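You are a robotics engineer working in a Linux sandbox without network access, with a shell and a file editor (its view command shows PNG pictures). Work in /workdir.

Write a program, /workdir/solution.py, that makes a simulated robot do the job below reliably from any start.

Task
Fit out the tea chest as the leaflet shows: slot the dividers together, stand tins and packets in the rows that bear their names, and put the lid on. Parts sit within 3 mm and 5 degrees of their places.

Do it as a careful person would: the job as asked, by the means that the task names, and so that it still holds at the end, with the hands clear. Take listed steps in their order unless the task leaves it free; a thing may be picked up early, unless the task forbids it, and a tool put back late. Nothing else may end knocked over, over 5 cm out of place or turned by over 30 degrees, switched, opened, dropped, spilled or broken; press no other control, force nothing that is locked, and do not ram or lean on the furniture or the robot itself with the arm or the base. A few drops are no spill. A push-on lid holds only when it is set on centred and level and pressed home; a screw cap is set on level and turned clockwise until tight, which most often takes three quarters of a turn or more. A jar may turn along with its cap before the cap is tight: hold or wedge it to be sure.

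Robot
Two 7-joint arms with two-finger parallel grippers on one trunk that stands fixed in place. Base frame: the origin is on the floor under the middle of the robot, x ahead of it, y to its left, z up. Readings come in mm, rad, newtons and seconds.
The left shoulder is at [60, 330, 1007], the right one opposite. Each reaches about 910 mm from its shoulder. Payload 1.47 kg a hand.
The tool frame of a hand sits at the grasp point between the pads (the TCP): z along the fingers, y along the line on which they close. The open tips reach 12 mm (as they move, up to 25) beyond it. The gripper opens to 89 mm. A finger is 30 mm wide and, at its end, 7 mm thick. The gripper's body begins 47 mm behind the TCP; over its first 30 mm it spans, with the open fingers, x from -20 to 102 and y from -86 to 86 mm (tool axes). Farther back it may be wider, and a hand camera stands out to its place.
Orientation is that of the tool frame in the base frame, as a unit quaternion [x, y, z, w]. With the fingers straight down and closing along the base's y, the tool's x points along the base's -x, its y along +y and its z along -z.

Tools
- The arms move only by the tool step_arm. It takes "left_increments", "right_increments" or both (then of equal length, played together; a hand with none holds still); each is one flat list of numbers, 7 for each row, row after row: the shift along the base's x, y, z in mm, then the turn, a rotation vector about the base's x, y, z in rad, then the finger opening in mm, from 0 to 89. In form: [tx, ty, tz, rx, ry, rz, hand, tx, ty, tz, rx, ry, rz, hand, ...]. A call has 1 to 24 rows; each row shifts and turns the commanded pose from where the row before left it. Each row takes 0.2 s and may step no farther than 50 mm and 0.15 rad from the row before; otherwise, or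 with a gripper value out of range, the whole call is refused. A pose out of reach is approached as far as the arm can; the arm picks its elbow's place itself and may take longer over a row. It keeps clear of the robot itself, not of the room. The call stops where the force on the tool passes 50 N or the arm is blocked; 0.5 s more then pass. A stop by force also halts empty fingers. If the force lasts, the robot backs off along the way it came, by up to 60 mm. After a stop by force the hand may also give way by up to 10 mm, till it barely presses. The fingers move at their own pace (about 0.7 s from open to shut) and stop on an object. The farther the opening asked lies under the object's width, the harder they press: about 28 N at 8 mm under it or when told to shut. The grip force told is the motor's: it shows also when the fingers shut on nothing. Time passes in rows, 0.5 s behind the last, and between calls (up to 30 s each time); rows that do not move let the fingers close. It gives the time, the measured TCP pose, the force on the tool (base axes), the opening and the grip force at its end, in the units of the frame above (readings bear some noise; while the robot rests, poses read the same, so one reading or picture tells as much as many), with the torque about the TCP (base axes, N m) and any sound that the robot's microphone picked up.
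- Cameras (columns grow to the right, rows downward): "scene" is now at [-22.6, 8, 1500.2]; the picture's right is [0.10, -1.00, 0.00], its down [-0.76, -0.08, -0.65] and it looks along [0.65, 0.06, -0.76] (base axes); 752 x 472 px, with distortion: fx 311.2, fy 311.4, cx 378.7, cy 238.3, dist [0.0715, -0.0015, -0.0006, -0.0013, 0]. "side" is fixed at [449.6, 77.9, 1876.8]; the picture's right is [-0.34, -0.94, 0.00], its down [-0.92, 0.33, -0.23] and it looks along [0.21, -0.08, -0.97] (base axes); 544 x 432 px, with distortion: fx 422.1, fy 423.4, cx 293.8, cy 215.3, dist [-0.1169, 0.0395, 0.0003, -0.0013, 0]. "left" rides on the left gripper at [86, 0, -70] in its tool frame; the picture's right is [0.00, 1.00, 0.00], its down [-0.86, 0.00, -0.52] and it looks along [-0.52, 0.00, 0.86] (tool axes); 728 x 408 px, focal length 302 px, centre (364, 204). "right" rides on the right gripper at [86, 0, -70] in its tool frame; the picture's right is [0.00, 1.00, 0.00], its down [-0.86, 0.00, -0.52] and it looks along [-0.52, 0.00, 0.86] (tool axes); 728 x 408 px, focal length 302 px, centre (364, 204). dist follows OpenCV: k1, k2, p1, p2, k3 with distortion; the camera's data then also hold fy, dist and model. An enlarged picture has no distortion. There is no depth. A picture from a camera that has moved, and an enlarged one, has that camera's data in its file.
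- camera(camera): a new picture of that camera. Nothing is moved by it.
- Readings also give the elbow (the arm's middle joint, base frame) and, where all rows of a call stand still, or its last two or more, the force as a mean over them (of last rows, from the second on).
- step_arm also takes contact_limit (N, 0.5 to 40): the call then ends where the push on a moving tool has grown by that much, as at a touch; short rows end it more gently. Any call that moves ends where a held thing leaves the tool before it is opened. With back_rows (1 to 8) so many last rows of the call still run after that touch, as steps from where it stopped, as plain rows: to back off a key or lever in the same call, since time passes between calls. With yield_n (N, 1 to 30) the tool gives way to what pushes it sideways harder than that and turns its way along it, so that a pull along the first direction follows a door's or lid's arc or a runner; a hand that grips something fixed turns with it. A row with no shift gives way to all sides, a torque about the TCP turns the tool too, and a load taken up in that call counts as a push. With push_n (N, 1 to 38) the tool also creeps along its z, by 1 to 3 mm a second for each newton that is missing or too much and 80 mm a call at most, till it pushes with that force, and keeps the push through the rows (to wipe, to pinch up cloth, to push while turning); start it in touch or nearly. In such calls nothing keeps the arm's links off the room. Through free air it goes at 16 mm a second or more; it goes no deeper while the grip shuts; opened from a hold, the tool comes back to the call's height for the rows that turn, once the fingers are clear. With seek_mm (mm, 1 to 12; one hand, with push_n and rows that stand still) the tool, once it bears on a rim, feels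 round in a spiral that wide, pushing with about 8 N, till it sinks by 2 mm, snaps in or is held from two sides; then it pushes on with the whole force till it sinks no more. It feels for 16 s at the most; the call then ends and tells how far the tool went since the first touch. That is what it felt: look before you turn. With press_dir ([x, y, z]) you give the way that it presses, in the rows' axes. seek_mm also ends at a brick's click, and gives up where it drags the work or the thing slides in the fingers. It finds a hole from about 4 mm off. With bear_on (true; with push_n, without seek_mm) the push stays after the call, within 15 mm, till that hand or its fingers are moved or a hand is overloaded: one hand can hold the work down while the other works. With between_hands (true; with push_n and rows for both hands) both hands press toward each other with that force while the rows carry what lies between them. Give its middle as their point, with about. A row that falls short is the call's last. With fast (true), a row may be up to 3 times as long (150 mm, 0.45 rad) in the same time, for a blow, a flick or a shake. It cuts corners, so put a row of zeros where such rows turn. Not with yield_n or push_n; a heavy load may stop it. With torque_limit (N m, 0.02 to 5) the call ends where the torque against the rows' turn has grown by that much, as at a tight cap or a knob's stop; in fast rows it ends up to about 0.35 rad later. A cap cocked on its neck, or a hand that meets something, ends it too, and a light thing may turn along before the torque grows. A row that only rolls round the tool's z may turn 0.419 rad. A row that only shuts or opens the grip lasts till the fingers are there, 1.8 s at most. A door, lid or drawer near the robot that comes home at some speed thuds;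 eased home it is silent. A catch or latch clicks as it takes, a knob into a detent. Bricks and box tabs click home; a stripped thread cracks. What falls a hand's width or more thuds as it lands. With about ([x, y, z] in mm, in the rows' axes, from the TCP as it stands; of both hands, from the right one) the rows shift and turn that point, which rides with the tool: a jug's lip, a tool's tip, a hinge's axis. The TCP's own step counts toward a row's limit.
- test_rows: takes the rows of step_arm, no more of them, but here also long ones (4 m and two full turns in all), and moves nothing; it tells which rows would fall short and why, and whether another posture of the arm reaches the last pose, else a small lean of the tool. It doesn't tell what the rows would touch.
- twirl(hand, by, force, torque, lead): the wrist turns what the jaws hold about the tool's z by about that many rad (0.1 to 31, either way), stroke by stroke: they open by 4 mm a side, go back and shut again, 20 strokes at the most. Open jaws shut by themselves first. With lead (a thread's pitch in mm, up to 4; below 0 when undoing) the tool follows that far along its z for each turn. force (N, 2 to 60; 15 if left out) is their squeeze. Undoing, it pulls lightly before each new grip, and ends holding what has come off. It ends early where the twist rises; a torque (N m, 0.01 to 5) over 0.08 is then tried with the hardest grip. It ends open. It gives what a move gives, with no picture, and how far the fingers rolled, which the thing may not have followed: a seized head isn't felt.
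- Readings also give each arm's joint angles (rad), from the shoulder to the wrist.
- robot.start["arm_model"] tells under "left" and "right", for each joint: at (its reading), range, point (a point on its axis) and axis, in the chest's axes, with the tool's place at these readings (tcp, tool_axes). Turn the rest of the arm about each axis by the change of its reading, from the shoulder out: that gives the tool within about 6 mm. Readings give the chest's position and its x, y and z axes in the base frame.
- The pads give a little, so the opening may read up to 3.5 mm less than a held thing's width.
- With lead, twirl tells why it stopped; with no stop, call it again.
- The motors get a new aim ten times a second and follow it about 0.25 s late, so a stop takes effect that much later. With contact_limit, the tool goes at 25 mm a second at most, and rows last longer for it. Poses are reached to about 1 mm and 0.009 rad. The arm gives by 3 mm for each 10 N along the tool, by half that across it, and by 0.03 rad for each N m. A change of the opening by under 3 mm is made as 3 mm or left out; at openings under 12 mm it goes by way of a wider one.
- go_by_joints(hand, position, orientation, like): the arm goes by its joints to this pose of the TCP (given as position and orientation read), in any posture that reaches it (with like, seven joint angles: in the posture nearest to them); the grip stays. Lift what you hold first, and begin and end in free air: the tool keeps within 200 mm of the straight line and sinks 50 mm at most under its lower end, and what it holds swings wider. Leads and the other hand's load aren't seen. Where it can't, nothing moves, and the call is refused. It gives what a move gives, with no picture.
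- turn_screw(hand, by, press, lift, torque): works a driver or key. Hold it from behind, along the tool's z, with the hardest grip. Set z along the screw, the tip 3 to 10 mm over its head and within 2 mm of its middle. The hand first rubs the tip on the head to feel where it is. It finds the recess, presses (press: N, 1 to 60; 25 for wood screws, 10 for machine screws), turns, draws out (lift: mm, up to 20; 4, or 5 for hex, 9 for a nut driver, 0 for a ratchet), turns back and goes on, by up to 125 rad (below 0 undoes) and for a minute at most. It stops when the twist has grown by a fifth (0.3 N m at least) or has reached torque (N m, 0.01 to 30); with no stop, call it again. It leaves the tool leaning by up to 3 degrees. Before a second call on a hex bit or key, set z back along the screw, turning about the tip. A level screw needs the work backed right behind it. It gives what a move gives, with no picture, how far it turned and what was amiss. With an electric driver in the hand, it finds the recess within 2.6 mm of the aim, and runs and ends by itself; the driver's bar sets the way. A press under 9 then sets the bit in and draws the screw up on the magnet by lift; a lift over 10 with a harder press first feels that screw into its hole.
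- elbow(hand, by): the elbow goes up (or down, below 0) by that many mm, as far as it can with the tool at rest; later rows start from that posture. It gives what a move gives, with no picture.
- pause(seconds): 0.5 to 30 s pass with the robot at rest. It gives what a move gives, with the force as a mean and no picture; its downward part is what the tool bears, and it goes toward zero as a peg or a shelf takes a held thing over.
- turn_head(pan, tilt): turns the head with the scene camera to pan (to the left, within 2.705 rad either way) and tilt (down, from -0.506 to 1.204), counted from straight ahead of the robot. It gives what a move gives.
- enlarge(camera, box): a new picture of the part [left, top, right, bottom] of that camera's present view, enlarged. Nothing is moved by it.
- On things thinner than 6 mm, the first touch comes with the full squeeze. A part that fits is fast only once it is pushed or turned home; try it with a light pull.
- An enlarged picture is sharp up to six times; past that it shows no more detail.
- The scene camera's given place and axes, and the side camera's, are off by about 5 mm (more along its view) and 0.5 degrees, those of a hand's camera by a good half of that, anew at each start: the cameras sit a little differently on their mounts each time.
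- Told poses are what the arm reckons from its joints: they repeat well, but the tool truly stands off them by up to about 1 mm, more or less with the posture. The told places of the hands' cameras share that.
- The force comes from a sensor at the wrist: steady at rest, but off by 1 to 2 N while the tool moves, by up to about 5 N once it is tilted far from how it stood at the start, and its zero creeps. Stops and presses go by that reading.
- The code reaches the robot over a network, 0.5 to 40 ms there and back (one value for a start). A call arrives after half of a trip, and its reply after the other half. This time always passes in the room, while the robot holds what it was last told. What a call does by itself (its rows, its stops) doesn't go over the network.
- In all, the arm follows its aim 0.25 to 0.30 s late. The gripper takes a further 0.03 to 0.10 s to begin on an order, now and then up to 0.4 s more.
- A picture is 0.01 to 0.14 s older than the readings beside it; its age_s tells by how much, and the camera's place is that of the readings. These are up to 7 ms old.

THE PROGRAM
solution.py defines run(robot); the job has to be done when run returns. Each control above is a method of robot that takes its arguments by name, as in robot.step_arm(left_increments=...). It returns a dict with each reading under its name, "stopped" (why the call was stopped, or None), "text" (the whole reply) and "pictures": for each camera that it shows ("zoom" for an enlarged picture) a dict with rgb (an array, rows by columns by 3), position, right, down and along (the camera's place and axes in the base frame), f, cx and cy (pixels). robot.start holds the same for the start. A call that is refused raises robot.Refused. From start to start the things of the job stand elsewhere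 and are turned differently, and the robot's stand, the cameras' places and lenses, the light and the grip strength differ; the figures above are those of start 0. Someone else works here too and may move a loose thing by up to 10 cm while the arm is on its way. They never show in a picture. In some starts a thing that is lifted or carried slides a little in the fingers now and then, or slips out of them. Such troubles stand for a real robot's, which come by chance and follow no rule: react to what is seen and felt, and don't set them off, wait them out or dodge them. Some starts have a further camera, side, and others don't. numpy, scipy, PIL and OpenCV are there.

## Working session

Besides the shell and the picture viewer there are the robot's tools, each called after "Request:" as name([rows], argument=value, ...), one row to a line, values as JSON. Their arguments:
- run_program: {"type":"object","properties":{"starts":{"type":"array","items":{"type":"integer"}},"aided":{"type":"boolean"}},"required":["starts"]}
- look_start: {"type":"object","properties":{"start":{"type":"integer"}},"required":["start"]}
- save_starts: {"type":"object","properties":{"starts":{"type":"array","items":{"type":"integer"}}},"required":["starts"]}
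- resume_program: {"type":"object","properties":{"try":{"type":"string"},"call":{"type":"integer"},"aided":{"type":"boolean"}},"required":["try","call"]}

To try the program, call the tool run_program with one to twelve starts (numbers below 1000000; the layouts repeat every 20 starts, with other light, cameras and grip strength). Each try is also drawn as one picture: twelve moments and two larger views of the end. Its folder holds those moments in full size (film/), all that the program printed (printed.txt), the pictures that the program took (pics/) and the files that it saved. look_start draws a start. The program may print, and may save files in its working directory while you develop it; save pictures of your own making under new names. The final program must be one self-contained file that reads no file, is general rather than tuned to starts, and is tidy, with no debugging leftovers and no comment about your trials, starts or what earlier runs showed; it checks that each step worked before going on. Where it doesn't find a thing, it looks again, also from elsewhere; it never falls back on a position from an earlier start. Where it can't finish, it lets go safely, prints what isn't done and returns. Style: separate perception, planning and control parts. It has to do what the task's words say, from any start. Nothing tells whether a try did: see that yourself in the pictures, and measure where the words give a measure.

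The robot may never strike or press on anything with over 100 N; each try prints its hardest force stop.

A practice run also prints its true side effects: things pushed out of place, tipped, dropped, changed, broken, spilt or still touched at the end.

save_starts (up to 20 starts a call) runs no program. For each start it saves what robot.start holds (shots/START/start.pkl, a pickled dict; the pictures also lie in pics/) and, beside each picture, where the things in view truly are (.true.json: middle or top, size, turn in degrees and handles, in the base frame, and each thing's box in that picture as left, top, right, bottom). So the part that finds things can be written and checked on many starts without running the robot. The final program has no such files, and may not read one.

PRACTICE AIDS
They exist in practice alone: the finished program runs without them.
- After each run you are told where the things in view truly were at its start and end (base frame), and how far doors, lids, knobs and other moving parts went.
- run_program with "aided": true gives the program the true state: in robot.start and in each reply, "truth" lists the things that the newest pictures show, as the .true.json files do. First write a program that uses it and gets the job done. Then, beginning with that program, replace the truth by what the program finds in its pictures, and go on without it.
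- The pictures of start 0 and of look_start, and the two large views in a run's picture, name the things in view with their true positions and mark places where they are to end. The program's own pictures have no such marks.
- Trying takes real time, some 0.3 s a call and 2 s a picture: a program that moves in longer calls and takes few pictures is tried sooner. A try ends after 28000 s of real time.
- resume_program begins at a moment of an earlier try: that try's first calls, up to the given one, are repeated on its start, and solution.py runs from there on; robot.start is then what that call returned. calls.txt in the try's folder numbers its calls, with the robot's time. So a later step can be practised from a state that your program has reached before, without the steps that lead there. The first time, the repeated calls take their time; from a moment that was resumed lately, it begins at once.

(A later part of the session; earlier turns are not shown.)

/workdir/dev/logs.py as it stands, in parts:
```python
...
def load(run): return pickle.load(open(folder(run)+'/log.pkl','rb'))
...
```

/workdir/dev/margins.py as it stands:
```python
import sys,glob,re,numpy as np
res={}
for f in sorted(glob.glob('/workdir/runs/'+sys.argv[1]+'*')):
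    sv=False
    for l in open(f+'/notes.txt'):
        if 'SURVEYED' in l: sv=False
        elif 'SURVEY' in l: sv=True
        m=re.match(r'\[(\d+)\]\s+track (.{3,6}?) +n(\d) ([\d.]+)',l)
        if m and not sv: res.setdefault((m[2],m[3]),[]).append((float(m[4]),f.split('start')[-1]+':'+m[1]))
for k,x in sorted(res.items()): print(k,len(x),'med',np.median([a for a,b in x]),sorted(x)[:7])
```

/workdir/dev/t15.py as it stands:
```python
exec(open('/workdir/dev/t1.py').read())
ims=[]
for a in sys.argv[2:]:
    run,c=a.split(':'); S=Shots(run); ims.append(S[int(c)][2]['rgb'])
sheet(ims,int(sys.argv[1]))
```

Request:
run_program(starts=[165,166,167,168,169,170], aided=true)

```text
start 165: the program ran to its end; ended at 843 s after 545 calls; force stops 0; side effects: none; picture: runs/038_start165/film.png
truly, at the start (base frame, mm): milk tin middle [769.0, -160.0, 752.0], turned -90.0 degrees; milk tin middle [684.0, -312.0, 752.0], turned -90.0 degrees; milk tin middle [599.0, -160.0, 752.0], turned -90.0 degrees; cocoa tin middle [769.0, -236.0, 754.0], turned -90.0 degrees; cocoa tin middle [684.0, -388.0, 754.0], turned -90.0 degrees; cocoa tin middle [599.0, -236.0, 754.0], turned -90.0 degrees; tea packet middle [769.0, -312.0, 753.0], turned -90.0 degrees; tea packet middle [684.0, -160.0, 753.0], turned -90.0 degrees; tea packet middle [599.0, -312.0, 753.0], turned -90.0 degrees; sugar packet middle [769.0, -388.0, 753.0], turned -90.0 degrees; sugar packet middle [684.0, -236.0, 753.0], turned -90.0 degrees; sugar packet middle [599.0, -388.0, 753.0], turned -90.0 degrees; long divider middle [819.0, 40.0, 742.0], turned -90.0 degrees; long divider middle [859.0, 40.0, 742.0], turned -90.0 degrees; short divider middle [558.0, 345.0,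 742.0], turned -90.0 degrees; short divider middle [594.0, 345.0, 742.0], turned -90.0 degrees
truly, at the end (base frame, mm): milk tin middle [670.0, 137.0, 760.0], turned -90.0 degrees; milk tin middle [604.0, 139.0, 760.0], turned -90.0 degrees; milk tin middle [735.0, 138.0, 760.0], turned -90.0 degrees; cocoa tin middle [736.0, 71.0, 762.0], turned -90.0 degrees; cocoa tin middle [604.0, 73.0, 762.0], turned -90.0 degrees; cocoa tin middle [669.0, 73.0, 762.0], turned -90.0 degrees; tea packet middle [604.0, 7.0, 761.0], turned -90.0 degrees; tea packet middle [736.0, 6.0, 761.0], turned -90.0 degrees; tea packet middle [670.0, 6.0, 761.0], turned -90.0 degrees; sugar packet middle [604.0, -59.0, 761.0], turned -90.0 degrees; sugar packet middle [736.0, -60.0, 761.0], turned -90.0 degrees; sugar packet middle [670.0, -59.0, 761.0], turned -90.0 degrees; long divider middle [637.0, 39.0, 750.0], turned -90.0 degrees; long divider middle [703.0, 39.0, 750.0], turned -90.0 degrees; short divider middle [670.0, 40.0, 750.0], turned 180.0 degrees; short divider middle [670.0, -27.0, 750.0], turned 180.0 degrees
The tea chest is fitted out.
calls 546 pics 102 cpu 87 sim 843.4

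start 166: the program ran to its end; ended at 802 s after 496 calls; force stops 0; side effects: none; picture: runs/038_start166/film.png
truly, at the start (base frame, mm): milk tin middle [769.0, -160.0, 752.0], turned -90.0 degrees; milk tin middle [684.0, -312.0, 752.0], turned -90.0 degrees; milk tin middle [599.0, -160.0, 752.0], turned -90.0 degrees; cocoa tin middle [769.0, -236.0, 754.0], turned -90.0 degrees; cocoa tin middle [684.0, -388.0, 754.0], turned -90.0 degrees; cocoa tin middle [599.0, -236.0, 754.0], turned -90.0 degrees; tea packet middle [769.0, -312.0, 753.0], turned -90.0 degrees; tea packet middle [684.0, -160.0, 753.0], turned -90.0 degrees; tea packet middle [599.0, -312.0, 753.0], turned -90.0 degrees; sugar packet middle [769.0, -388.0, 753.0], turned -90.0 degrees; sugar packet middle [684.0, -236.0, 753.0], turned -90.0 degrees; sugar packet middle [599.0, -388.0, 753.0], turned -90.0 degrees; long divider middle [819.0, 40.0, 742.0], turned -90.0 degrees; long divider middle [859.0, 40.0, 742.0], turned -90.0 degrees; short divider middle [558.0, 345.0, 742.0], turned -90.0 degrees; short divider middle [594.0, 345.0, 742.0], turned -90.0 degrees
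truly, at the end (base frame, mm): milk tin middle [670.0, 139.0, 760.0], turned -90.0 degrees; milk tin middle [604.0, 138.0, 760.0], turned -90.0 degrees; milk tin middle [736.0, 138.0, 760.0], turned -90.0 degrees; cocoa tin middle [736.0, 73.0, 762.0], turned -90.0 degrees; cocoa tin middle [604.0, 73.0, 762.0], turned -90.0 degrees; cocoa tin middle [670.0, 73.0, 762.0], turned -90.0 degrees; tea packet middle [604.0, 7.0, 761.0], turned -90.0 degrees; tea packet middle [736.0, 7.0, 761.0], turned -90.0 degrees; tea packet middle [670.0, 6.0, 761.0], turned -90.0 degrees; sugar packet middle [604.0, -59.0, 761.0], turned -90.0 degrees; sugar packet middle [735.0, -60.0, 761.0], turned -90.0 degrees; sugar packet middle [670.0, -59.0, 761.0], turned -91.0 degrees; long divider middle [637.0, 40.0, 750.0], turned -90.0 degrees; long divider middle [703.0, 39.0, 750.0], turned -90.0 degrees; short divider middle [670.0, 40.0, 750.0], turned 178.0 degrees; short divider middle [670.0, -27.0, 750.0], turned 180.0 degrees
The tea chest is fitted out.
calls 497 pics 94 cpu 82 sim 802.0

start 167: the program ran to its end; ended at 859 s after 516 calls; force stops 0; side effects: none; picture: runs/038_start167/film.png
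truly, at the start (base frame, mm): milk tin middle [769.0, -160.0, 752.0], turned -90.0 degrees; milk tin middle [684.0, -312.0, 752.0], turned -90.0 degrees; milk tin middle [599.0, -160.0, 752.0], turned -90.0 degrees; cocoa tin middle [769.0, -236.0, 754.0], turned -90.0 degrees; cocoa tin middle [684.0, -388.0, 754.0], turned -90.0 degrees; cocoa tin middle [599.0, -236.0, 754.0], turned -90.0 degrees; tea packet middle [769.0, -312.0, 753.0], turned -90.0 degrees; tea packet middle [684.0, -160.0, 753.0], turned -90.0 degrees; tea packet middle [599.0, -312.0, 753.0], turned -90.0 degrees; sugar packet middle [769.0, -388.0, 753.0], turned -90.0 degrees; sugar packet middle [684.0, -236.0, 753.0], turned -90.0 degrees; sugar packet middle [599.0, -388.0, 753.0], turned -90.0 degrees; long divider middle [819.0, 40.0, 742.0], turned -90.0 degrees; long divider middle [859.0, 40.0, 742.0], turned -90.0 degrees; short divider middle [558.0, 345.0, 742.0], turned -90.0 degrees; short divider middle [594.0, 345.0, 742.0], turned -90.0 degrees
truly, at the end (base frame, mm): milk tin middle [670.0, 139.0, 760.0], turned -90.0 degrees; milk tin middle [604.0, 139.0, 760.0], turned -90.0 degrees; milk tin middle [736.0, 138.0, 760.0], turned -90.0 degrees; cocoa tin middle [737.0, 73.0, 762.0], turned -90.0 degrees; cocoa tin middle [604.0, 73.0, 762.0], turned -90.0 degrees; cocoa tin middle [670.0, 73.0, 762.0], turned -90.0 degrees; tea packet middle [604.0, 6.0, 761.0], turned -90.0 degrees; tea packet middle [735.0, 7.0, 761.0], turned -90.0 degrees; tea packet middle [670.0, 7.0, 761.0], turned -90.0 degrees; sugar packet middle [604.0, -60.0, 761.0], turned -90.0 degrees; sugar packet middle [736.0, -59.0, 761.0], turned -90.0 degrees; sugar packet middle [670.0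, -59.0, 761.0], turned -90.0 degrees; long divider middle [637.0, 39.0, 750.0], turned -90.0 degrees; long divider middle [703.0, 39.0, 750.0], turned -90.0 degrees; short divider middle [670.0, 40.0, 750.0], turned -180.0 degrees; short divider middle [670.0, -27.0, 750.0], turned 180.0 degrees
Looking again: the tea packet is not where it was let go.
The tea chest is fitted out.
calls 517 pics 103 cpu 115 sim 859.0

start 168: the program ran to its end; ended at 830 s after 506 calls; force stops 0; side effects: none; picture: runs/038_start168/film.png
truly, at the start (base frame, mm): milk tin middle [769.0, -160.0, 752.0], turned -90.0 degrees; milk tin middle [684.0, -312.0, 752.0], turned -90.0 degrees; milk tin middle [599.0, -160.0, 752.0], turned -90.0 degrees; cocoa tin middle [769.0, -236.0, 754.0], turned -90.0 degrees; cocoa tin middle [684.0, -388.0, 754.0], turned -90.0 degrees; cocoa tin middle [599.0, -236.0, 754.0], turned -90.0 degrees; tea packet middle [769.0, -312.0, 753.0], turned -90.0 degrees; tea packet middle [684.0, -160.0, 753.0], turned -90.0 degrees; tea packet middle [599.0, -312.0, 753.0], turned -90.0 degrees; sugar packet middle [769.0, -388.0, 753.0], turned -90.0 degrees; sugar packet middle [684.0, -236.0, 753.0], turned -90.0 degrees; sugar packet middle [599.0, -388.0, 753.0], turned -90.0 degrees; long divider middle [819.0, 40.0, 742.0], turned -90.0 degrees; long divider middle [859.0, 40.0, 742.0], turned -90.0 degrees; short divider middle [558.0, 345.0, 742.0], turned -90.0 degrees; short divider middle [594.0, 345.0, 742.0], turned -90.0 degrees
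truly, at the end (base frame, mm): milk tin middle [670.0, 139.0, 760.0], turned -89.0 degrees; milk tin middle [603.0, 139.0, 760.0], turned -90.0 degrees; milk tin middle [737.0, 138.0, 760.0], turned -90.0 degrees; cocoa tin middle [737.0, 72.0, 762.0], turned -90.0 degrees; cocoa tin middle [604.0, 72.0, 762.0], turned -90.0 degrees; cocoa tin middle [670.0, 73.0, 762.0], turned -90.0 degrees; tea packet middle [604.0, 6.0, 761.0], turned -90.0 degrees; tea packet middle [736.0, 6.0, 761.0], turned -90.0 degrees; tea packet middle [670.0, 7.0, 761.0], turned -90.0 degrees; sugar packet middle [604.0, -60.0, 761.0], turned -90.0 degrees; sugar packet middle [735.0, -59.0, 761.0], turned -90.0 degrees; sugar packet middle [669.0, -60.0, 761.0], turned -90.0 degrees; long divider middle [637.0, 39.0, 750.0], turned -90.0 degrees; long divider middle [703.0, 39.0, 750.0], turned -90.0 degrees; short divider middle [670.0, 39.0, 750.0], turned -180.0 degrees; short divider middle [670.0, -27.0, 750.0], turned 179.0 degrees
The tea chest is fitted out.
calls 507 pics 94 cpu 85 sim 830.2

start 169: the program ran to its end; ended at 817 s after 504 calls; force stops 0; side effects: none; picture: runs/038_start169/film.png
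truly, at the start (base frame, mm): milk tin middle [769.0, -160.0, 752.0], turned -90.0 degrees; milk tin middle [684.0, -312.0, 752.0], turned -90.0 degrees; milk tin middle [599.0, -160.0, 752.0], turned -90.0 degrees; cocoa tin middle [769.0, -236.0, 754.0], turned -90.0 degrees; cocoa tin middle [684.0, -388.0, 754.0], turned -90.0 degrees; cocoa tin middle [599.0, -236.0, 754.0], turned -90.0 degrees; tea packet middle [769.0, -312.0, 753.0], turned -90.0 degrees; tea packet middle [684.0, -160.0, 753.0], turned -90.0 degrees; tea packet middle [599.0, -312.0, 753.0], turned -90.0 degrees; sugar packet middle [769.0, -388.0, 753.0], turned -90.0 degrees; sugar packet middle [684.0, -236.0, 753.0], turned -90.0 degrees; sugar packet middle [599.0, -388.0, 753.0], turned -90.0 degrees; long divider middle [819.0, 40.0, 742.0], turned -90.0 degrees; long divider middle [859.0, 40.0, 742.0], turned -90.0 degrees; short divider middle [558.0, 345.0, 742.0], turned -90.0 degrees; short divider middle [594.0, 345.0, 742.0], turned -90.0 degrees
truly, at the end (base frame, mm): milk tin middle [669.0, 139.0, 760.0], turned -90.0 degrees; milk tin middle [604.0, 139.0, 760.0], turned -90.0 degrees; milk tin middle [736.0, 140.0, 760.0], turned -90.0 degrees; cocoa tin middle [736.0, 72.0, 762.0], turned -90.0 degrees; cocoa tin middle [603.0, 73.0, 762.0], turned -90.0 degrees; cocoa tin middle [671.0, 73.0, 762.0], turned -90.0 degrees; tea packet middle [604.0, 7.0, 761.0], turned -90.0 degrees; tea packet middle [736.0, 7.0, 761.0], turned -90.0 degrees; tea packet middle [670.0, 7.0, 761.0], turned -90.0 degrees; sugar packet middle [604.0, -59.0, 761.0], turned -90.0 degrees; sugar packet middle [735.0, -60.0, 761.0], turned -90.0 degrees; sugar packet middle [669.0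, -59.0, 761.0], turned -90.0 degrees; long divider middle [637.0, 40.0, 750.0], turned -90.0 degrees; long divider middle [703.0, 40.0, 750.0], turned -90.0 degrees; short divider middle [670.0, 40.0, 750.0], turned -180.0 degrees; short divider middle [670.0, -26.0, 750.0], turned -180.0 degrees
The tea chest is fitted out.
calls 505 pics 94 cpu 83 sim 817.2

start 170: the program ran to its end; ended at 820 s after 492 calls; force stops 0; side effects: none; picture: runs/038_start170/film.png
truly, at the start (base frame, mm): milk tin middle [769.0, -160.0, 752.0], turned -90.0 degrees; milk tin middle [684.0, -312.0, 752.0], turned -90.0 degrees; milk tin middle [599.0, -160.0, 752.0], turned -90.0 degrees; cocoa tin middle [769.0, -236.0, 754.0], turned -90.0 degrees; cocoa tin middle [684.0, -388.0, 754.0], turned -90.0 degrees; cocoa tin middle [599.0, -236.0, 754.0], turned -90.0 degrees; tea packet middle [769.0, -312.0, 753.0], turned -90.0 degrees; tea packet middle [684.0, -160.0, 753.0], turned -90.0 degrees; tea packet middle [599.0, -312.0, 753.0], turned -90.0 degrees; sugar packet middle [769.0, -388.0, 753.0], turned -90.0 degrees; sugar packet middle [684.0, -236.0, 753.0], turned -90.0 degrees; sugar packet middle [599.0, -388.0, 753.0], turned -90.0 degrees; long divider middle [819.0, 40.0, 742.0], turned -90.0 degrees; long divider middle [859.0, 40.0, 742.0], turned -90.0 degrees; short divider middle [558.0, 345.0, 742.0], turned -90.0 degrees; short divider middle [594.0, 345.0, 742.0], turned -90.0 degrees
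truly, at the end (base frame, mm): milk tin middle [670.0, 139.0, 760.0], turned -89.0 degrees; milk tin middle [604.0, 139.0, 760.0], turned -89.0 degrees; milk tin middle [735.0, 138.0, 760.0], turned -90.0 degrees; cocoa tin middle [736.0, 73.0, 762.0], turned -90.0 degrees; cocoa tin middle [604.0, 73.0, 762.0], turned -90.0 degrees; cocoa tin middle [670.0, 73.0, 762.0], turned -90.0 degrees; tea packet middle [604.0, 6.0, 761.0], turned -90.0 degrees; tea packet middle [736.0, 6.0, 761.0], turned -90.0 degrees; tea packet middle [669.0, 7.0, 761.0], turned -90.0 degrees; sugar packet middle [604.0, -59.0, 761.0], turned -90.0 degrees; sugar packet middle [735.0, -59.0, 761.0], turned -90.0 degrees; sugar packet middle [670.0, -58.0, 761.0], turned -90.0 degrees; long divider middle [637.0, 40.0, 750.0], turned -90.0 degrees; long divider middle [703.0, 40.0, 750.0], turned -90.0 degrees; short divider middle [670.0, 40.0, 750.0], turned -180.0 degrees; short divider middle [670.0, -26.0, 750.0], turned -180.0 degrees
The tea chest is fitted out.
calls 493 pics 94 cpu 84 sim 819.5
```

```bash
cd /workdir && python3 dev/t32.py 038 | head -10; python3 - <<'EOF'
import sys,glob; sys.path.insert(0,'/workdir/dev')
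from logs import *
import numpy as np
np.set_printoptions(precision=1,suppress=True)
for run in sorted(glob.glob('/workdir/runs/038*')):
    run=run.split('/')[-1]; log=load(run); seq=[]; out=[]
    for i,(n,k,r) in enumerate(log[:-1]):
        if n=='camera':
            if len(seq)>1: out.append(' > '.join(seq))
            seq=[]
        if n=='step_arm' and k.get('contact_limit')==4:
            st=log[i+1][2]['state']; j=[j for j,t in enumerate(r['state']['things']) if t[3]][0]; ch=st['things'][0]; p=(st['things'][j][1]-ch[1])@ch[2]
            seq.append(str(np.array([p[0]-66*np.round(p[0]/66),p[1]-66*np.round((p[1]-33)/66)-33])))
    print(run,*out,sep='\n   ')
EOF
./ev 038_start167; grep -B8 "TROUBLE" runs/038_start167/notes.txt | cut -c1-170
```

```text
72
pre [0.4 0.8 1.  1.3]
touchdown [0.5 0.9 1.  1.1]
release move [0.3 1.2 1.6 2.2]
measured [0.6 1.  1.3 1.3]
meas - touchdown [0.4 0.7 1.1 1.3]
038_start168 284 left milk tin [66. 99.] [-0.3  0.3] [ 0.9 -0.6] [-0.4  0.1] [ 1.2 -0.7] [-0.3  0.2  0.6]
038_start170 431 right sugar packet [ -0. -99.] [-0.5 -0.6] [0.3 0.9] [ 0.4 -1.1] [0.5 1.2] [ 0.2 -0.2  0.6]
038_start169 340 right cocoa tin [-0. 33.] [-0.1 -0. ] [0.6 0.6] [-1.1 -0.2] [1.2 0.3] [-0.5 -0.3  2.7]
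038_start167 332 right cocoa tin [66. 33.] [-0.6 -0.1] [0.5 0.2] [0.  0.1] [1.  0.5] [ 0.5 -0.4  0.2]
038_start165
   [1.  0.6] > [0.2 0.8]
038_start166
038_start167
038_start168
038_start169
   [1.2 0.4] > [-0.4  0.5]
   [1.  0.6] > [-0.1 -0.3]
038_start170
[408] TROUBLE the tea packet is not where it was let go
[425] FOUND tea packet [603 7 760] yaw -0 up [0 0] | [0 -1 0] yaw -90 tilt 0
[425] PLAN sugar packet [682 -235 752] yaw -0 up [0 0] right cost 0 w 44 op 61 toolz [10 -0 -99] -> place [735 -59 760] yaw -0 up [0 0]
[441] FILLED sugar packet misfit 0.18
[441] PLAN sugar packet [596 -387 752] yaw -0 up [0 0] right cost 0 w 44 op 61 toolz [10 -0 -99] -> place [669 -58 760 ] yaw -0 up [0 0]
[402]   track tea pa n1 0.91 [603.4   7.7 798. ] yaw -0.2 up [ 0.5 -0.2] d [ 0.4 -0.6  0.2] [ 0.1 -0.4  0.1] | true-est [ 0.6 -0.7  1. ] yaw -90.0 tilt 0
[403]     r t641 n1 [-0.4 -0.5 -3.3] -> [602.7   7.3 825.8] F [-0.6  0.  -0.2] op 43.2  load [603.6   7.6 795. ] yaw -0.2 up [0.1 0.4] | true-est [ 0.4 -0.6  1. ] yaw -90
[404]     r t643 n6 [ -0.4  -0.7 -29.3] -> [602.    6.5 796.2] F [-0.3  0.1 -0.5] op 43.2  load [602.9   7.1 765.4] yaw -0.2 up [ 0.1 -0.2] | true-est [ 0.1 -1.1  0.6] ya
[405]     r t645 n4 [ 0.3  0.1 -7.7] -> [602.5   6.7 791.1] F [-0.4 -0.2  0.2] op 43.2 TOUCH load [603.4   7.3 760.3] yaw -0.2 up [ 0.1 -0.2] | true-est [ 0.6 -0.3  0.7] 
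[406]     r t646 n1 [0. 0. 0.] -> [602.5   6.7 791.1] F [-0.4 -0.3  0.3] op 51.2  
[407]     r t647 n3 [ 0.   0.  30.6] -> [602.1   6.5 821.5] F [ 0.   0.1 -0.1] op 51.2  
[408]   track chest n1 0.74 [669.4  39.8 727.7] yaw -0.2 up [ 0. -0.] d [ 0.  -0.2  0.1] [ 0. -0.  0.] 
[408]   track tea pa n1 0.48 [603.3   7.  760.7] yaw -0.2 up [0. 0.] d [0. 0. 0.] [0. 0. 0.] | true-est [ 0.7 -1.   0.3] yaw -90.0 tilt 0
[408] TROUBLE the tea packet is not where it was let go
```

```bash
cd /workdir && python3 dev/t15.py 1 038_start167:408 2>&1 | tail -2; python3 dev/margins.py 038 2>&1 | tail -20
```

```text
('chest', '1') 238 med 0.72 [(0.57, '170:409'), (0.58, '170:409'), (0.59, '168:429'), (0.59, '168:429'), (0.59, '170:417'), (0.59, '170:417'), (0.6, '168:328')]
('cocoa', '1') 54 med 0.845 [(0.58, '170:338'), (0.6, '168:351'), (0.61, '165:391'), (0.63, '166:343'), (0.65, '168:365'), (0.65, '169:343'), (0.67, '167:349')]
('lid', '1') 6 med 0.725 [(0.66, '168:468'), (0.67, '170:456'), (0.72, '165:507'), (0.73, '169:466'), (0.74, '167:478'), (0.78, '166:459')]
('lid', '2') 6 med 0.81 [(0.78, '170:469'), (0.79, '169:479'), (0.81, '166:473'), (0.81, '168:481'), (0.83, '165:520'), (0.83, '167:491')]
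('lid', '3') 12 med 0.835 [(0.81, '169:475'), (0.82, '168:477'), (0.82, '169:500'), (0.82, '170:465'), (0.83, '166:469'), (0.83, '170:488'), (0.84, '165:541')]
('long d', '1') 12 med 0.74 [(0.64, '165:27'), (0.67, '169:79'), (0.68, '166:76'), (0.69, '165:77'), (0.74, '168:27'), (0.74, '168:75'), (0.74, '170:74')]
('long d', '3') 24 med 0.76 [(0.72, '168:89'), (0.72, '169:127'), (0.73, '166:88'), (0.73, '170:120'), (0.74, '166:119'), (0.74, '169:93'), (0.75, '168:125')]
('milk t', '1') 54 med 0.835 [(0.61, '168:304'), (0.63, '170:291'), (0.64, '169:298'), (0.67, '165:343'), (0.7, '166:294'), (0.71, '168:320'), (0.73, '169:313')]
('short', '1') 18 med 0.8 [(0.73, '165:217'), (0.75, '168:223'), (0.76, '170:211'), (0.78, '169:219'), (0.79, '166:122'), (0.79, '167:129'), (0.79, '167:224')]
('short', '2') 1 med 0.7 [(0.7, '165:263')]
('short', '3') 38 med 0.71 [(0.61, '170:224'), (0.62, '168:236'), (0.62, '169:172'), (0.62, '169:186'), (0.63, '166:181'), (0.63, '169:217'), (0.64, '168:174')]
('sugar', '1') 54 med 0.86 [(0.71, '165:500'), (0.73, '165:468'), (0.74, '168:429'), (0.74, '168:461'), (0.75, '166:420'), (0.75, '169:442'), (0.75, '170:449')]
('tea pa', '1') 54 med 0.86 [(0.48, '167:408'), (0.59, '167:393'), (0.64, '165:421'), (0.7, '170:367'), (0.72, '168:382'), (0.73, '166:373'), (0.75, '169:378')]
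```

View /workdir/v/a.png

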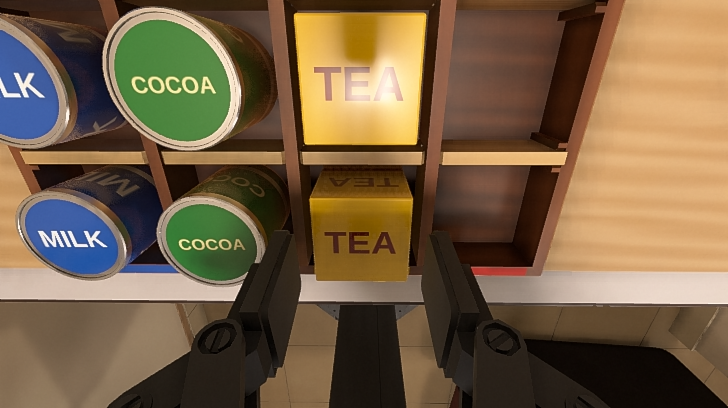

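```bash
cd /workdir && cp -r src src_bak6 && ./rs 032_start162 486 "job.step_back(); globals().update(MOST_STEPS=4)"
```

```text
2511 solution.py
```

Request:
resume_program(try="032_start162", call=486, aided=true)

```text
start 162: the program ran to its end; ended at 1059 s after 87 calls; force stops 0; side effects: none; picture: runs/039_start162/film.png
truly, at the start (base frame, mm): milk tin middle [769.0, -160.0, 752.0], turned -90.0 degrees; milk tin middle [684.0, -312.0, 752.0], turned -90.0 degrees; milk tin middle [599.0, -160.0, 752.0], turned -90.0 degrees; cocoa tin middle [769.0, -236.0, 754.0], turned -90.0 degrees; cocoa tin middle [684.0, -388.0, 754.0], turned -90.0 degrees; cocoa tin middle [599.0, -236.0, 754.0], turned -90.0 degrees; tea packet middle [769.0, -312.0, 753.0], turned -90.0 degrees; tea packet middle [684.0, -160.0, 753.0], turned -90.0 degrees; tea packet middle [599.0, -312.0, 753.0], turned -90.0 degrees; sugar packet middle [769.0, -388.0, 753.0], turned -90.0 degrees; sugar packet middle [684.0, -236.0, 753.0], turned -90.0 degrees; sugar packet middle [599.0, -388.0, 753.0], turned -90.0 degrees; long divider middle [819.0, 40.0, 742.0], turned -90.0 degrees; long divider middle [859.0, 40.0, 742.0], turned -90.0 degrees; short divider middle [558.0, 345.0, 742.0], turned -90.0 degrees; short divider middle [594.0, 345.0, 742.0], turned -90.0 degrees
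truly, at the end (base frame, mm): milk tin middle [604.0, 139.0, 760.0], turned -90.0 degrees; milk tin middle [670.0, 139.0, 760.0], turned -89.0 degrees; milk tin middle [736.0, 139.0, 760.0], turned -89.0 degrees; cocoa tin middle [769.0, -236.0, 754.0], turned -90.0 degrees; cocoa tin middle [684.0, -388.0, 754.0], turned -90.0 degrees; cocoa tin middle [599.0, -236.0, 754.0], turned -90.0 degrees; tea packet middle [769.0, -312.0, 753.0], turned -90.0 degrees; tea packet middle [684.0, -160.0, 753.0], turned -90.0 degrees; tea packet middle [599.0, -312.0, 753.0], turned -90.0 degrees; sugar packet middle [769.0, -388.0, 753.0], turned -90.0 degrees; sugar packet middle [658.0, -252.0, 753.0], turned -89.0 degrees; sugar packet middle [599.0, -388.0, 753.0], turned -90.0 degrees; long divider middle [637.0, 40.0, 750.0], turned -90.0 degrees; long divider middle [703.0, 40.0, 750.0], turned -90.0 degrees; short divider middle [669.0, -26.0, 750.0], turned -180.0 degrees; short divider middle [670.0, 106.0, 750.0], turned 0.0 degrees
Not in place: cocoa tin, cocoa tin, cocoa tin, tea packet, tea packet, tea packet, sugar packet, sugar packet, sugar packet, lid.
calls 88 pics 22 cpu 50 sim 1058.8
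```

```bash
cd /workdir; ./sm 039_start162 | cut -c1-170
```

```text
[17] FOUND milk tin [741 9 758] yaw 88 Z -0.06 | [-0 0 1] yaw -92 tilt 90
[17] FOUND sugar packet [657 -252 752] yaw 0 | [0 0 0] yaw -89 tilt 0
[17] PLAN milk tin [741 9 758] yaw 88 Z -0.06 right cost 206 w 48 op 65 toolz [-3 58 -81] -> rescue [598 -161 750] yaw -60 Z 0.00
[29] put_down None
[32] FILLED milk tin misfit 101.73
[32] PLAN milk tin [684 -313 751] yaw 0 right cost 21 w 47 op 64 toolz [12 22 -96] -> place [669 138 759] yaw -0
[47] FILLED milk tin misfit 0.17
[47] PLAN milk tin [600 -166 750] yaw -58 Z 0.01 left cost 61 w 47 op 53 toolz [56 18 -80] -> rescue [598 -161 751] yaw 80
[51] approach False
[51] PLAN milk tin [601 -167 750] yaw 119 Z -0.01 right cost 57 w 47 op 58 toolz [73 15 -65] -> rescue [598 -161 751] yaw -100
[65] put_down None
[68] FILLED milk tin misfit 99.88
[68] PLAN milk tin [599 -161 751] yaw -100 right cost 8 w 47 op 64 toolz [-1 -10 -99] -> place [603 137 759] yaw -0
[70] approach False
[70] PLAN milk tin [598 -160 751] yaw -93 right cost 7 w 47 op 64 toolz [-0 -10 -99] -> place [603 137 759] yaw -0
[85] FILLED milk tin misfit 0.23
```

```bash
cd /workdir && cat dev/e6.py; ./mkd 0.13 0.25 0.3 12
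```

```text
# ---- experiment: let things go in mid carry ----
_CHANCE = dict(goods=PG, divider=PD, lid=PL); _rnd = []; _drops = {}
_travel = Hands.travel
def _dropping_travel(self, arm, end):
    if not _rnd: _rnd.append(np.random.default_rng(int(abs(self.rig.mounts['scene'].value[0]) * 1e4)))
    rnd = _rnd[0]; t = arm.load
    kind = t and ('goods' if t.shape in GOODS else 'divider' if t.shape in DIVIDERS else 'lid')
    if t and _drops.get(kind, 0) < dict(goods=7, divider=3, lid=2)[kind] and length(end.p - arm.pose.p) > 120 and rnd.random() < _CHANCE[kind]:
        _drops[kind] = _drops.get(kind, 0) + 1
        send = arm.send
        def cut(steps, touch=None):
            if touch is None: return send(steps)
            del arm.send
            k = min(int(rnd.uniform(0, min(len(steps), LATE))), len(steps) - 1, 21)
            part = [*steps[:k], steps[k] * rnd.uniform(.05, 1), steps[k] * .2]
            rows = [float(v) for i, s in enumerate(part) for v in (*s, arm.aim if i <= k else arm.width + 14)]
            self.rig.call('step_arm', **{arm.side + '_increments': rows}, contact_limit=touch); arm.aim = arm.width + 14.
            arm.forget_load(); _P('DROPPED', t.shape.name, 'row', k, 'of', len(steps), arm.pose.p)
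            raise Trouble('dropped on purpose')
        arm.send = cut
    _travel(self, arm, end)
Hands.travel = _dropping_travel
2511 solution.py
```

Request:
run_program(starts=[171,172,173,174,175,176,177], aided=true)

```text
start 171: the program ran to its end; ended at 1623 s after 861 calls; force stops 0; side effects: none; picture: runs/040_start171/film.png
truly, at the start (base frame, mm): milk tin middle [769.0, -160.0, 752.0], turned -90.0 degrees; milk tin middle [684.0, -312.0, 752.0], turned -90.0 degrees; milk tin middle [599.0, -160.0, 752.0], turned -90.0 degrees; cocoa tin middle [769.0, -236.0, 754.0], turned -90.0 degrees; cocoa tin middle [684.0, -388.0, 754.0], turned -90.0 degrees; cocoa tin middle [599.0, -236.0, 754.0], turned -90.0 degrees; tea packet middle [769.0, -312.0, 753.0], turned -90.0 degrees; tea packet middle [684.0, -160.0, 753.0], turned -90.0 degrees; tea packet middle [599.0, -312.0, 753.0], turned -90.0 degrees; sugar packet middle [769.0, -388.0, 753.0], turned -90.0 degrees; sugar packet middle [684.0, -236.0, 753.0], turned -90.0 degrees; sugar packet middle [599.0, -388.0, 753.0], turned -90.0 degrees; long divider middle [819.0, 40.0, 742.0], turned -90.0 degrees; long divider middle [859.0, 40.0, 742.0], turned -90.0 degrees; short divider middle [558.0, 345.0, 742.0], turned -90.0 degrees; short divider middle [594.0, 345.0, 742.0], turned -90.0 degrees
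truly, at the end (base frame, mm): milk tin middle [740.0, 123.0, 760.0], turned -96.0 degrees; milk tin middle [674.0, 129.0, 760.0], turned -96.0 degrees; milk tin middle [609.0, 136.0, 760.0], turned -95.0 degrees; cocoa tin middle [733.0, 57.0, 762.0], turned -96.0 degrees; cocoa tin middle [602.0, 70.0, 762.0], turned -96.0 degrees; cocoa tin middle [667.0, 64.0, 762.0], turned -97.0 degrees; tea packet middle [727.0, -8.0, 761.0], turned -96.0 degrees; tea packet middle [595.0, 4.0, 761.0], turned -98.0 degrees; tea packet middle [660.0, -2.0, 761.0], turned -96.0 degrees; sugar packet middle [588.0, -60.0, 761.0], turned -96.0 degrees; sugar packet middle [719.0, -75.0, 761.0], turned -96.0 degrees; sugar packet middle [653.0, -68.0, 761.0], turned -96.0 degrees; long divider middle [697.0, 27.0, 750.0], turned -96.0 degrees; long divider middle [631.0, 34.0, 750.0], turned -96.0 degrees; short divider middle [657.0, -35.0, 750.0], turned -6.0 degrees; short divider middle [664.0, 31.0, 750.0], turned -6.0 degrees
Looking again: dropped on purpose.
Looking again: dropped on purpose.
Looking again: the short divider slipped out of the fingers.
Looking again: dropped on purpose.
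Looking again: the cocoa tin slipped out of the fingers.
Looking again: dropped on purpose.
Looking again: dropped on purpose.
Looking again: dropped on purpose.
Looking again: dropped on purpose.
Looking again: dropped on purpose.
Looking again: the sugar packet slipped out of the fingers.
The tea chest is fitted out.
calls 862 pics 228 cpu 636 sim 1622.9

start 172: the program ran to its end; ended at 890 s after 543 calls; force stops 0; side effects: none; picture: runs/040_start172/film.png
truly, at the start (base frame, mm): milk tin middle [769.0, -160.0, 752.0], turned -90.0 degrees; milk tin middle [684.0, -312.0, 752.0], turned -90.0 degrees; milk tin middle [599.0, -160.0, 752.0], turned -90.0 degrees; cocoa tin middle [769.0, -236.0, 754.0], turned -90.0 degrees; cocoa tin middle [684.0, -388.0, 754.0], turned -90.0 degrees; cocoa tin middle [599.0, -236.0, 754.0], turned -90.0 degrees; tea packet middle [769.0, -312.0, 753.0], turned -90.0 degrees; tea packet middle [684.0, -160.0, 753.0], turned -90.0 degrees; tea packet middle [599.0, -312.0, 753.0], turned -90.0 degrees; sugar packet middle [769.0, -388.0, 753.0], turned -90.0 degrees; sugar packet middle [684.0, -236.0, 753.0], turned -90.0 degrees; sugar packet middle [599.0, -388.0, 753.0], turned -90.0 degrees; long divider middle [819.0, 40.0, 742.0], turned -90.0 degrees; long divider middle [859.0, 40.0, 742.0], turned -90.0 degrees; short divider middle [558.0, 345.0, 742.0], turned -90.0 degrees; short divider middle [594.0, 345.0, 742.0], turned -90.0 degrees
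truly, at the end (base frame, mm): milk tin middle [670.0, 139.0, 760.0], turned -90.0 degrees; milk tin middle [604.0, 138.0, 760.0], turned -91.0 degrees; milk tin middle [736.0, 139.0, 760.0], turned -89.0 degrees; cocoa tin middle [737.0, 73.0, 762.0], turned -89.0 degrees; cocoa tin middle [604.0, 73.0, 762.0], turned -90.0 degrees; cocoa tin middle [669.0, 72.0, 762.0], turned -91.0 degrees; tea packet middle [604.0, 6.0, 761.0], turned -90.0 degrees; tea packet middle [736.0, 6.0, 761.0], turned -90.0 degrees; tea packet middle [669.0, 7.0, 761.0], turned -90.0 degrees; sugar packet middle [603.0, -59.0, 761.0], turned -90.0 degrees; sugar packet middle [736.0, -60.0, 761.0], turned -90.0 degrees; sugar packet middle [669.0, -60.0, 761.0], turned -90.0 degrees; long divider middle [637.0, 40.0, 750.0], turned -90.0 degrees; long divider middle [703.0, 40.0, 750.0], turned -90.0 degrees; short divider middle [669.0, 40.0, 750.0], turned 180.0 degrees; short divider middle [669.0, -27.0, 750.0], turned -180.0 degrees
Looking again: dropped on purpose.
The tea chest is fitted out.
calls 544 pics 107 cpu 122 sim 890.5

start 173: the program ran to its end; ended at 555 s after 229 calls; force stops 0; side effects: none; picture: runs/040_start173/film.png
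truly, at the start (base frame, mm): milk tin middle [769.0, -160.0, 752.0], turned -90.0 degrees; milk tin middle [684.0, -312.0, 752.0], turned -90.0 degrees; milk tin middle [599.0, -160.0, 752.0], turned -90.0 degrees; cocoa tin middle [769.0, -236.0, 754.0], turned -90.0 degrees; cocoa tin middle [684.0, -388.0, 754.0], turned -90.0 degrees; cocoa tin middle [599.0, -236.0, 754.0], turned -90.0 degrees; tea packet middle [769.0, -312.0, 753.0], turned -90.0 degrees; tea packet middle [684.0, -160.0, 753.0], turned -90.0 degrees; tea packet middle [599.0, -312.0, 753.0], turned -90.0 degrees; sugar packet middle [769.0, -388.0, 753.0], turned -90.0 degrees; sugar packet middle [684.0, -236.0, 753.0], turned -90.0 degrees; sugar packet middle [599.0, -388.0, 753.0], turned -90.0 degrees; long divider middle [819.0, 40.0, 742.0], turned -90.0 degrees; long divider middle [859.0, 40.0, 742.0], turned -90.0 degrees; short divider middle [558.0, 345.0, 742.0], turned -90.0 degrees; short divider middle [594.0, 345.0, 742.0], turned -90.0 degrees
truly, at the end (base frame, mm): milk tin middle [769.0, -160.0, 752.0], turned -90.0 degrees; milk tin middle [684.0, -312.0, 752.0], turned -90.0 degrees; milk tin middle [599.0, -160.0, 752.0], turned -90.0 degrees; cocoa tin middle [769.0, -236.0, 754.0], turned -90.0 degrees; cocoa tin middle [684.0, -388.0, 754.0], turned -90.0 degrees; cocoa tin middle [599.0, -236.0, 754.0], turned -90.0 degrees; tea packet middle [769.0, -312.0, 753.0], turned -90.0 degrees; tea packet middle [684.0, -160.0, 753.0], turned -90.0 degrees; tea packet middle [599.0, -312.0, 753.0], turned -90.0 degrees; sugar packet middle [769.0, -388.0, 753.0], turned -90.0 degrees; sugar packet middle [684.0, -236.0, 753.0], turned -90.0 degrees; sugar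 packet middle [599.0, -388.0, 753.0], turned -90.0 degrees; long divider middle [636.0, 40.0, 750.0], turned -90.0 degrees; long divider middle [789.0, 45.0, 740.0], turned -90.0 degrees; short divider middle [558.0, 345.0, 742.0], turned -90.0 degrees; short divider middle [594.0, 345.0, 742.0], turned -90.0 degrees
Looking again: dropped on purpose.
Looking again: no long divider is at hand.
Looking again: no long divider is at hand.
Looking again: no long divider is at hand.
Looking again: no long divider is at hand.
Looking again: no long divider is at hand.
Looking again: no long divider is at hand.
Looking again: no long divider is at hand.
Looking again: no long divider is at hand.
Looking again: no long divider is at hand.
Not in place: long divider, short divider, short divider, short divider, milk tin, milk tin, milk tin, cocoa tin, cocoa tin, cocoa tin, tea packet, tea packet, tea packet, sugar packet, sugar packet, sugar packet, lid.
calls 230 pics 99 cpu 852 sim 554.2

start 174: the program ran to its end; ended at 1086 s after 603 calls; force stops 0; side effects: none; picture: runs/040_start174/film.png
truly, at the start (base frame, mm): milk tin middle [769.0, -160.0, 752.0], turned -90.0 degrees; milk tin middle [684.0, -312.0, 752.0], turned -90.0 degrees; milk tin middle [599.0, -160.0, 752.0], turned -90.0 degrees; cocoa tin middle [769.0, -236.0, 754.0], turned -90.0 degrees; cocoa tin middle [684.0, -388.0, 754.0], turned -90.0 degrees; cocoa tin middle [599.0, -236.0, 754.0], turned -90.0 degrees; tea packet middle [769.0, -312.0, 753.0], turned -90.0 degrees; tea packet middle [684.0, -160.0, 753.0], turned -90.0 degrees; tea packet middle [599.0, -312.0, 753.0], turned -90.0 degrees; sugar packet middle [769.0, -388.0, 753.0], turned -90.0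 degrees; sugar packet middle [684.0, -236.0, 753.0], turned -90.0 degrees; sugar packet middle [599.0, -388.0, 753.0], turned -90.0 degrees; long divider middle [819.0, 40.0, 742.0], turned -90.0 degrees; long divider middle [859.0, 40.0, 742.0], turned -90.0 degrees; short divider middle [558.0, 345.0, 742.0], turned -90.0 degrees; short divider middle [594.0, 345.0, 742.0], turned -90.0 degrees
truly, at the end (base frame, mm): milk tin middle [670.0, 139.0, 760.0], turned -90.0 degrees; milk tin middle [604.0, 138.0, 760.0], turned -90.0 degrees; milk tin middle [736.0, 139.0, 760.0], turned -90.0 degrees; cocoa tin middle [736.0, 72.0, 762.0], turned -90.0 degrees; cocoa tin middle [604.0, 72.0, 762.0], turned -90.0 degrees; cocoa tin middle [670.0, 73.0, 762.0], turned -90.0 degrees; tea packet middle [670.0, 7.0, 761.0], turned -90.0 degrees; tea packet middle [736.0, 6.0, 761.0], turned -90.0 degrees; tea packet middle [604.0, 6.0, 761.0], turned -90.0 degrees; sugar packet middle [604.0, -59.0, 761.0], turned -90.0 degrees; sugar packet middle [735.0, -59.0, 761.0], turned -90.0 degrees; sugar packet middle [669.0, -60.0, 761.0], turned -90.0 degrees; long divider middle [703.0, 39.0, 750.0], turned -90.0 degrees; long divider middle [637.0, 39.0, 750.0], turned -90.0 degrees; short divider middle [670.0, 39.0, 750.0], turned -180.0 degrees; short divider middle [670.0, -27.0, 750.0], turned -180.0 degrees
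Looking again: dropped on purpose.
Looking again: dropped on purpose.
Looking again: dropped on purpose.
The tea chest is fitted out.
calls 604 pics 130 cpu 243 sim 1085.8

start 175: the program ran to its end; ended at 1324 s after 733 calls; force stops 0; side effects: none; picture: runs/040_start175/film.png
truly, at the start (base frame, mm): milk tin middle [769.0, -160.0, 752.0], turned -90.0 degrees; milk tin middle [684.0, -312.0, 752.0], turned -90.0 degrees; milk tin middle [599.0, -160.0, 752.0], turned -90.0 degrees; cocoa tin middle [769.0, -236.0, 754.0], turned -90.0 degrees; cocoa tin middle [684.0, -388.0, 754.0], turned -90.0 degrees; cocoa tin middle [599.0, -236.0, 754.0], turned -90.0 degrees; tea packet middle [769.0, -312.0, 753.0], turned -90.0 degrees; tea packet middle [684.0, -160.0, 753.0], turned -90.0 degrees; tea packet middle [599.0, -312.0, 753.0], turned -90.0 degrees; sugar packet middle [769.0, -388.0, 753.0], turned -90.0 degrees; sugar packet middle [684.0, -236.0, 753.0], turned -90.0 degrees; sugar packet middle [599.0, -388.0, 753.0], turned -90.0 degrees; long divider middle [819.0, 40.0, 742.0], turned -90.0 degrees; long divider middle [859.0, 40.0, 742.0], turned -90.0 degrees; short divider middle [558.0, 345.0, 742.0], turned -90.0 degrees; short divider middle [594.0, 345.0, 742.0], turned -90.0 degrees
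truly, at the end (base frame, mm): milk tin middle [670.0, 139.0, 760.0], turned -90.0 degrees; milk tin middle [604.0, 140.0, 760.0], turned -90.0 degrees; milk tin middle [737.0, 139.0, 760.0], turned -90.0 degrees; cocoa tin middle [736.0, 72.0, 762.0], turned -89.0 degrees; cocoa tin middle [604.0, 73.0, 762.0], turned -91.0 degrees; cocoa tin middle [670.0, 73.0, 762.0], turned -90.0 degrees; tea packet middle [604.0, 6.0, 761.0], turned -90.0 degrees; tea packet middle [736.0, 6.0, 761.0], turned -89.0 degrees; tea packet middle [669.0, 6.0, 761.0], turned -90.0 degrees; sugar packet middle [604.0, -59.0, 761.0], turned -90.0 degrees; sugar packet middle [734.0, -59.0, 761.0], turned -90.0 degrees; sugar packet middle [669.0, -59.0, 761.0], turned -90.0 degrees; long divider middle [637.0, 40.0, 750.0], turned -90.0 degrees; long divider middle [703.0, 39.0, 750.0], turned -90.0 degrees; short divider middle [670.0, 40.0, 750.0], turned 179.0 degrees; short divider middle [670.0, -27.0, 750.0], turned 179.0 degrees
Looking again: the cocoa tin slipped out of the fingers.
Looking again: the fingers missed the cocoa tin.
Looking again: the cocoa tin slipped out of the fingers.
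Looking again: dropped on purpose.
Looking again: dropped on purpose.
Looking again: the cocoa tin slipped out of the fingers.
The tea chest is fitted out.
calls 734 pics 168 cpu 251 sim 1323.6

start 176: the program ran to its end; ended at 1207 s after 672 calls; force stops 0; side effects: none; picture: runs/040_start176/film.png
truly, at the start (base frame, mm): milk tin middle [769.0, -160.0, 752.0], turned -90.0 degrees; milk tin middle [684.0, -312.0, 752.0], turned -90.0 degrees; milk tin middle [599.0, -160.0, 752.0], turned -90.0 degrees; cocoa tin middle [769.0, -236.0, 754.0], turned -90.0 degrees; cocoa tin middle [684.0, -388.0, 754.0], turned -90.0 degrees; cocoa tin middle [599.0, -236.0, 754.0], turned -90.0 degrees; tea packet middle [769.0, -312.0, 753.0], turned -90.0 degrees; tea packet middle [684.0, -160.0, 753.0], turned -90.0 degrees; tea packet middle [599.0, -312.0, 753.0], turned -90.0 degrees; sugar packet middle [769.0, -388.0, 753.0], turned -90.0 degrees; sugar packet middle [684.0, -236.0, 753.0], turned -90.0 degrees; sugar packet middle [599.0, -388.0, 753.0], turned -90.0 degrees; long divider middle [819.0, 40.0, 742.0], turned -90.0 degrees; long divider middle [859.0, 40.0, 742.0], turned -90.0 degrees; short divider middle [558.0, 345.0, 742.0], turned -90.0 degrees; short divider middle [594.0, 345.0, 742.0], turned -90.0 degrees
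truly, at the end (base frame, mm): milk tin middle [736.0, 138.0, 760.0], turned -90.0 degrees; milk tin middle [670.0, 139.0, 760.0], turned -89.0 degrees; milk tin middle [603.0, 139.0, 760.0], turned -90.0 degrees; cocoa tin middle [604.0, 73.0, 762.0], turned -91.0 degrees; cocoa tin middle [735.0, 72.0, 762.0], turned -90.0 degrees; cocoa tin middle [670.0, 73.0, 762.0], turned -90.0 degrees; tea packet middle [604.0, 6.0, 761.0], turned -90.0 degrees; tea packet middle [736.0, 7.0, 761.0], turned -90.0 degrees; tea packet middle [670.0, 6.0, 761.0], turned -90.0 degrees; sugar packet middle [603.0, -59.0, 761.0], turned -90.0 degrees; sugar packet middle [735.0, -59.0, 761.0], turned -90.0 degrees; sugar packet middle [669.0, -59.0, 761.0], turned -90.0 degrees; long divider middle [637.0, 39.0, 750.0], turned -90.0 degrees; long divider middle [703.0, 39.0, 750.0], turned -90.0 degrees; short divider middle [670.0, -27.0, 750.0], turned -180.0 degrees; short divider middle [670.0, 105.0, 750.0], turned -180.0 degrees
Looking again: dropped on purpose.
Looking again: dropped on purpose.
Looking again: dropped on purpose.
Looking again: the cocoa tin slipped out of the fingers.
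Looking again: dropped on purpose.
Looking again: dropped on purpose.
Looking again: dropped on purpose.
The tea chest is fitted out.
calls 673 pics 164 cpu 325 sim 1207.2

start 177: the program ran to its end; ended at 1138 s after 633 calls; force stops 0; side effects: none; picture: runs/040_start177/film.png
truly, at the start (base frame, mm): milk tin middle [769.0, -160.0, 752.0], turned -90.0 degrees; milk tin middle [684.0, -312.0, 752.0], turned -90.0 degrees; milk tin middle [599.0, -160.0, 752.0], turned -90.0 degrees; cocoa tin middle [769.0, -236.0, 754.0], turned -90.0 degrees; cocoa tin middle [684.0, -388.0, 754.0], turned -90.0 degrees; cocoa tin middle [599.0, -236.0, 754.0], turned -90.0 degrees; tea packet middle [769.0, -312.0, 753.0], turned -90.0 degrees; tea packet middle [684.0, -160.0, 753.0], turned -90.0 degrees; tea packet middle [599.0, -312.0, 753.0], turned -90.0 degrees; sugar packet middle [769.0, -388.0, 753.0], turned -90.0 degrees; sugar packet middle [684.0, -236.0, 753.0], turned -90.0 degrees; sugar packet middle [599.0, -388.0, 753.0], turned -90.0 degrees; long divider middle [819.0, 40.0, 742.0], turned -90.0 degrees; long divider middle [859.0, 40.0, 742.0], turned -90.0 degrees; short divider middle [558.0, 345.0, 742.0], turned -90.0 degrees; short divider middle [594.0, 345.0, 742.0], turned -90.0 degrees
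truly, at the end (base frame, mm): milk tin middle [671.0, 139.0, 760.0], turned -91.0 degrees; milk tin middle [604.0, 139.0, 760.0], turned -90.0 degrees; milk tin middle [736.0, 138.0, 760.0], turned -90.0 degrees; cocoa tin middle [736.0, 72.0, 762.0], turned -90.0 degrees; cocoa tin middle [604.0, 72.0, 762.0], turned -90.0 degrees; cocoa tin middle [670.0, 72.0, 762.0], turned -90.0 degrees; tea packet middle [604.0, 7.0, 761.0], turned -90.0 degrees; tea packet middle [735.0, 7.0, 761.0], turned -90.0 degrees; tea packet middle [670.0, 6.0, 761.0], turned -90.0 degrees; sugar packet middle [604.0, -59.0, 761.0], turned -90.0 degrees; sugar packet middle [735.0, -58.0, 761.0], turned -90.0 degrees; sugar packet middle [670.0, -59.0, 761.0], turned -90.0 degrees; long divider middle [637.0, 39.0, 750.0], turned -90.0 degrees; long divider middle [703.0, 40.0, 750.0], turned -90.0 degrees; short divider middle [669.0, -26.0, 750.0], turned -180.0 degrees; short divider middle [670.0, 105.0, 750.0], turned -179.0 degrees
Looking again: dropped on purpose.
Looking again: dropped on purpose.
Looking again: dropped on purpose.
Looking again: dropped on purpose.
The tea chest is fitted out.
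calls 634 pics 140 cpu 266 sim 1137.7
```

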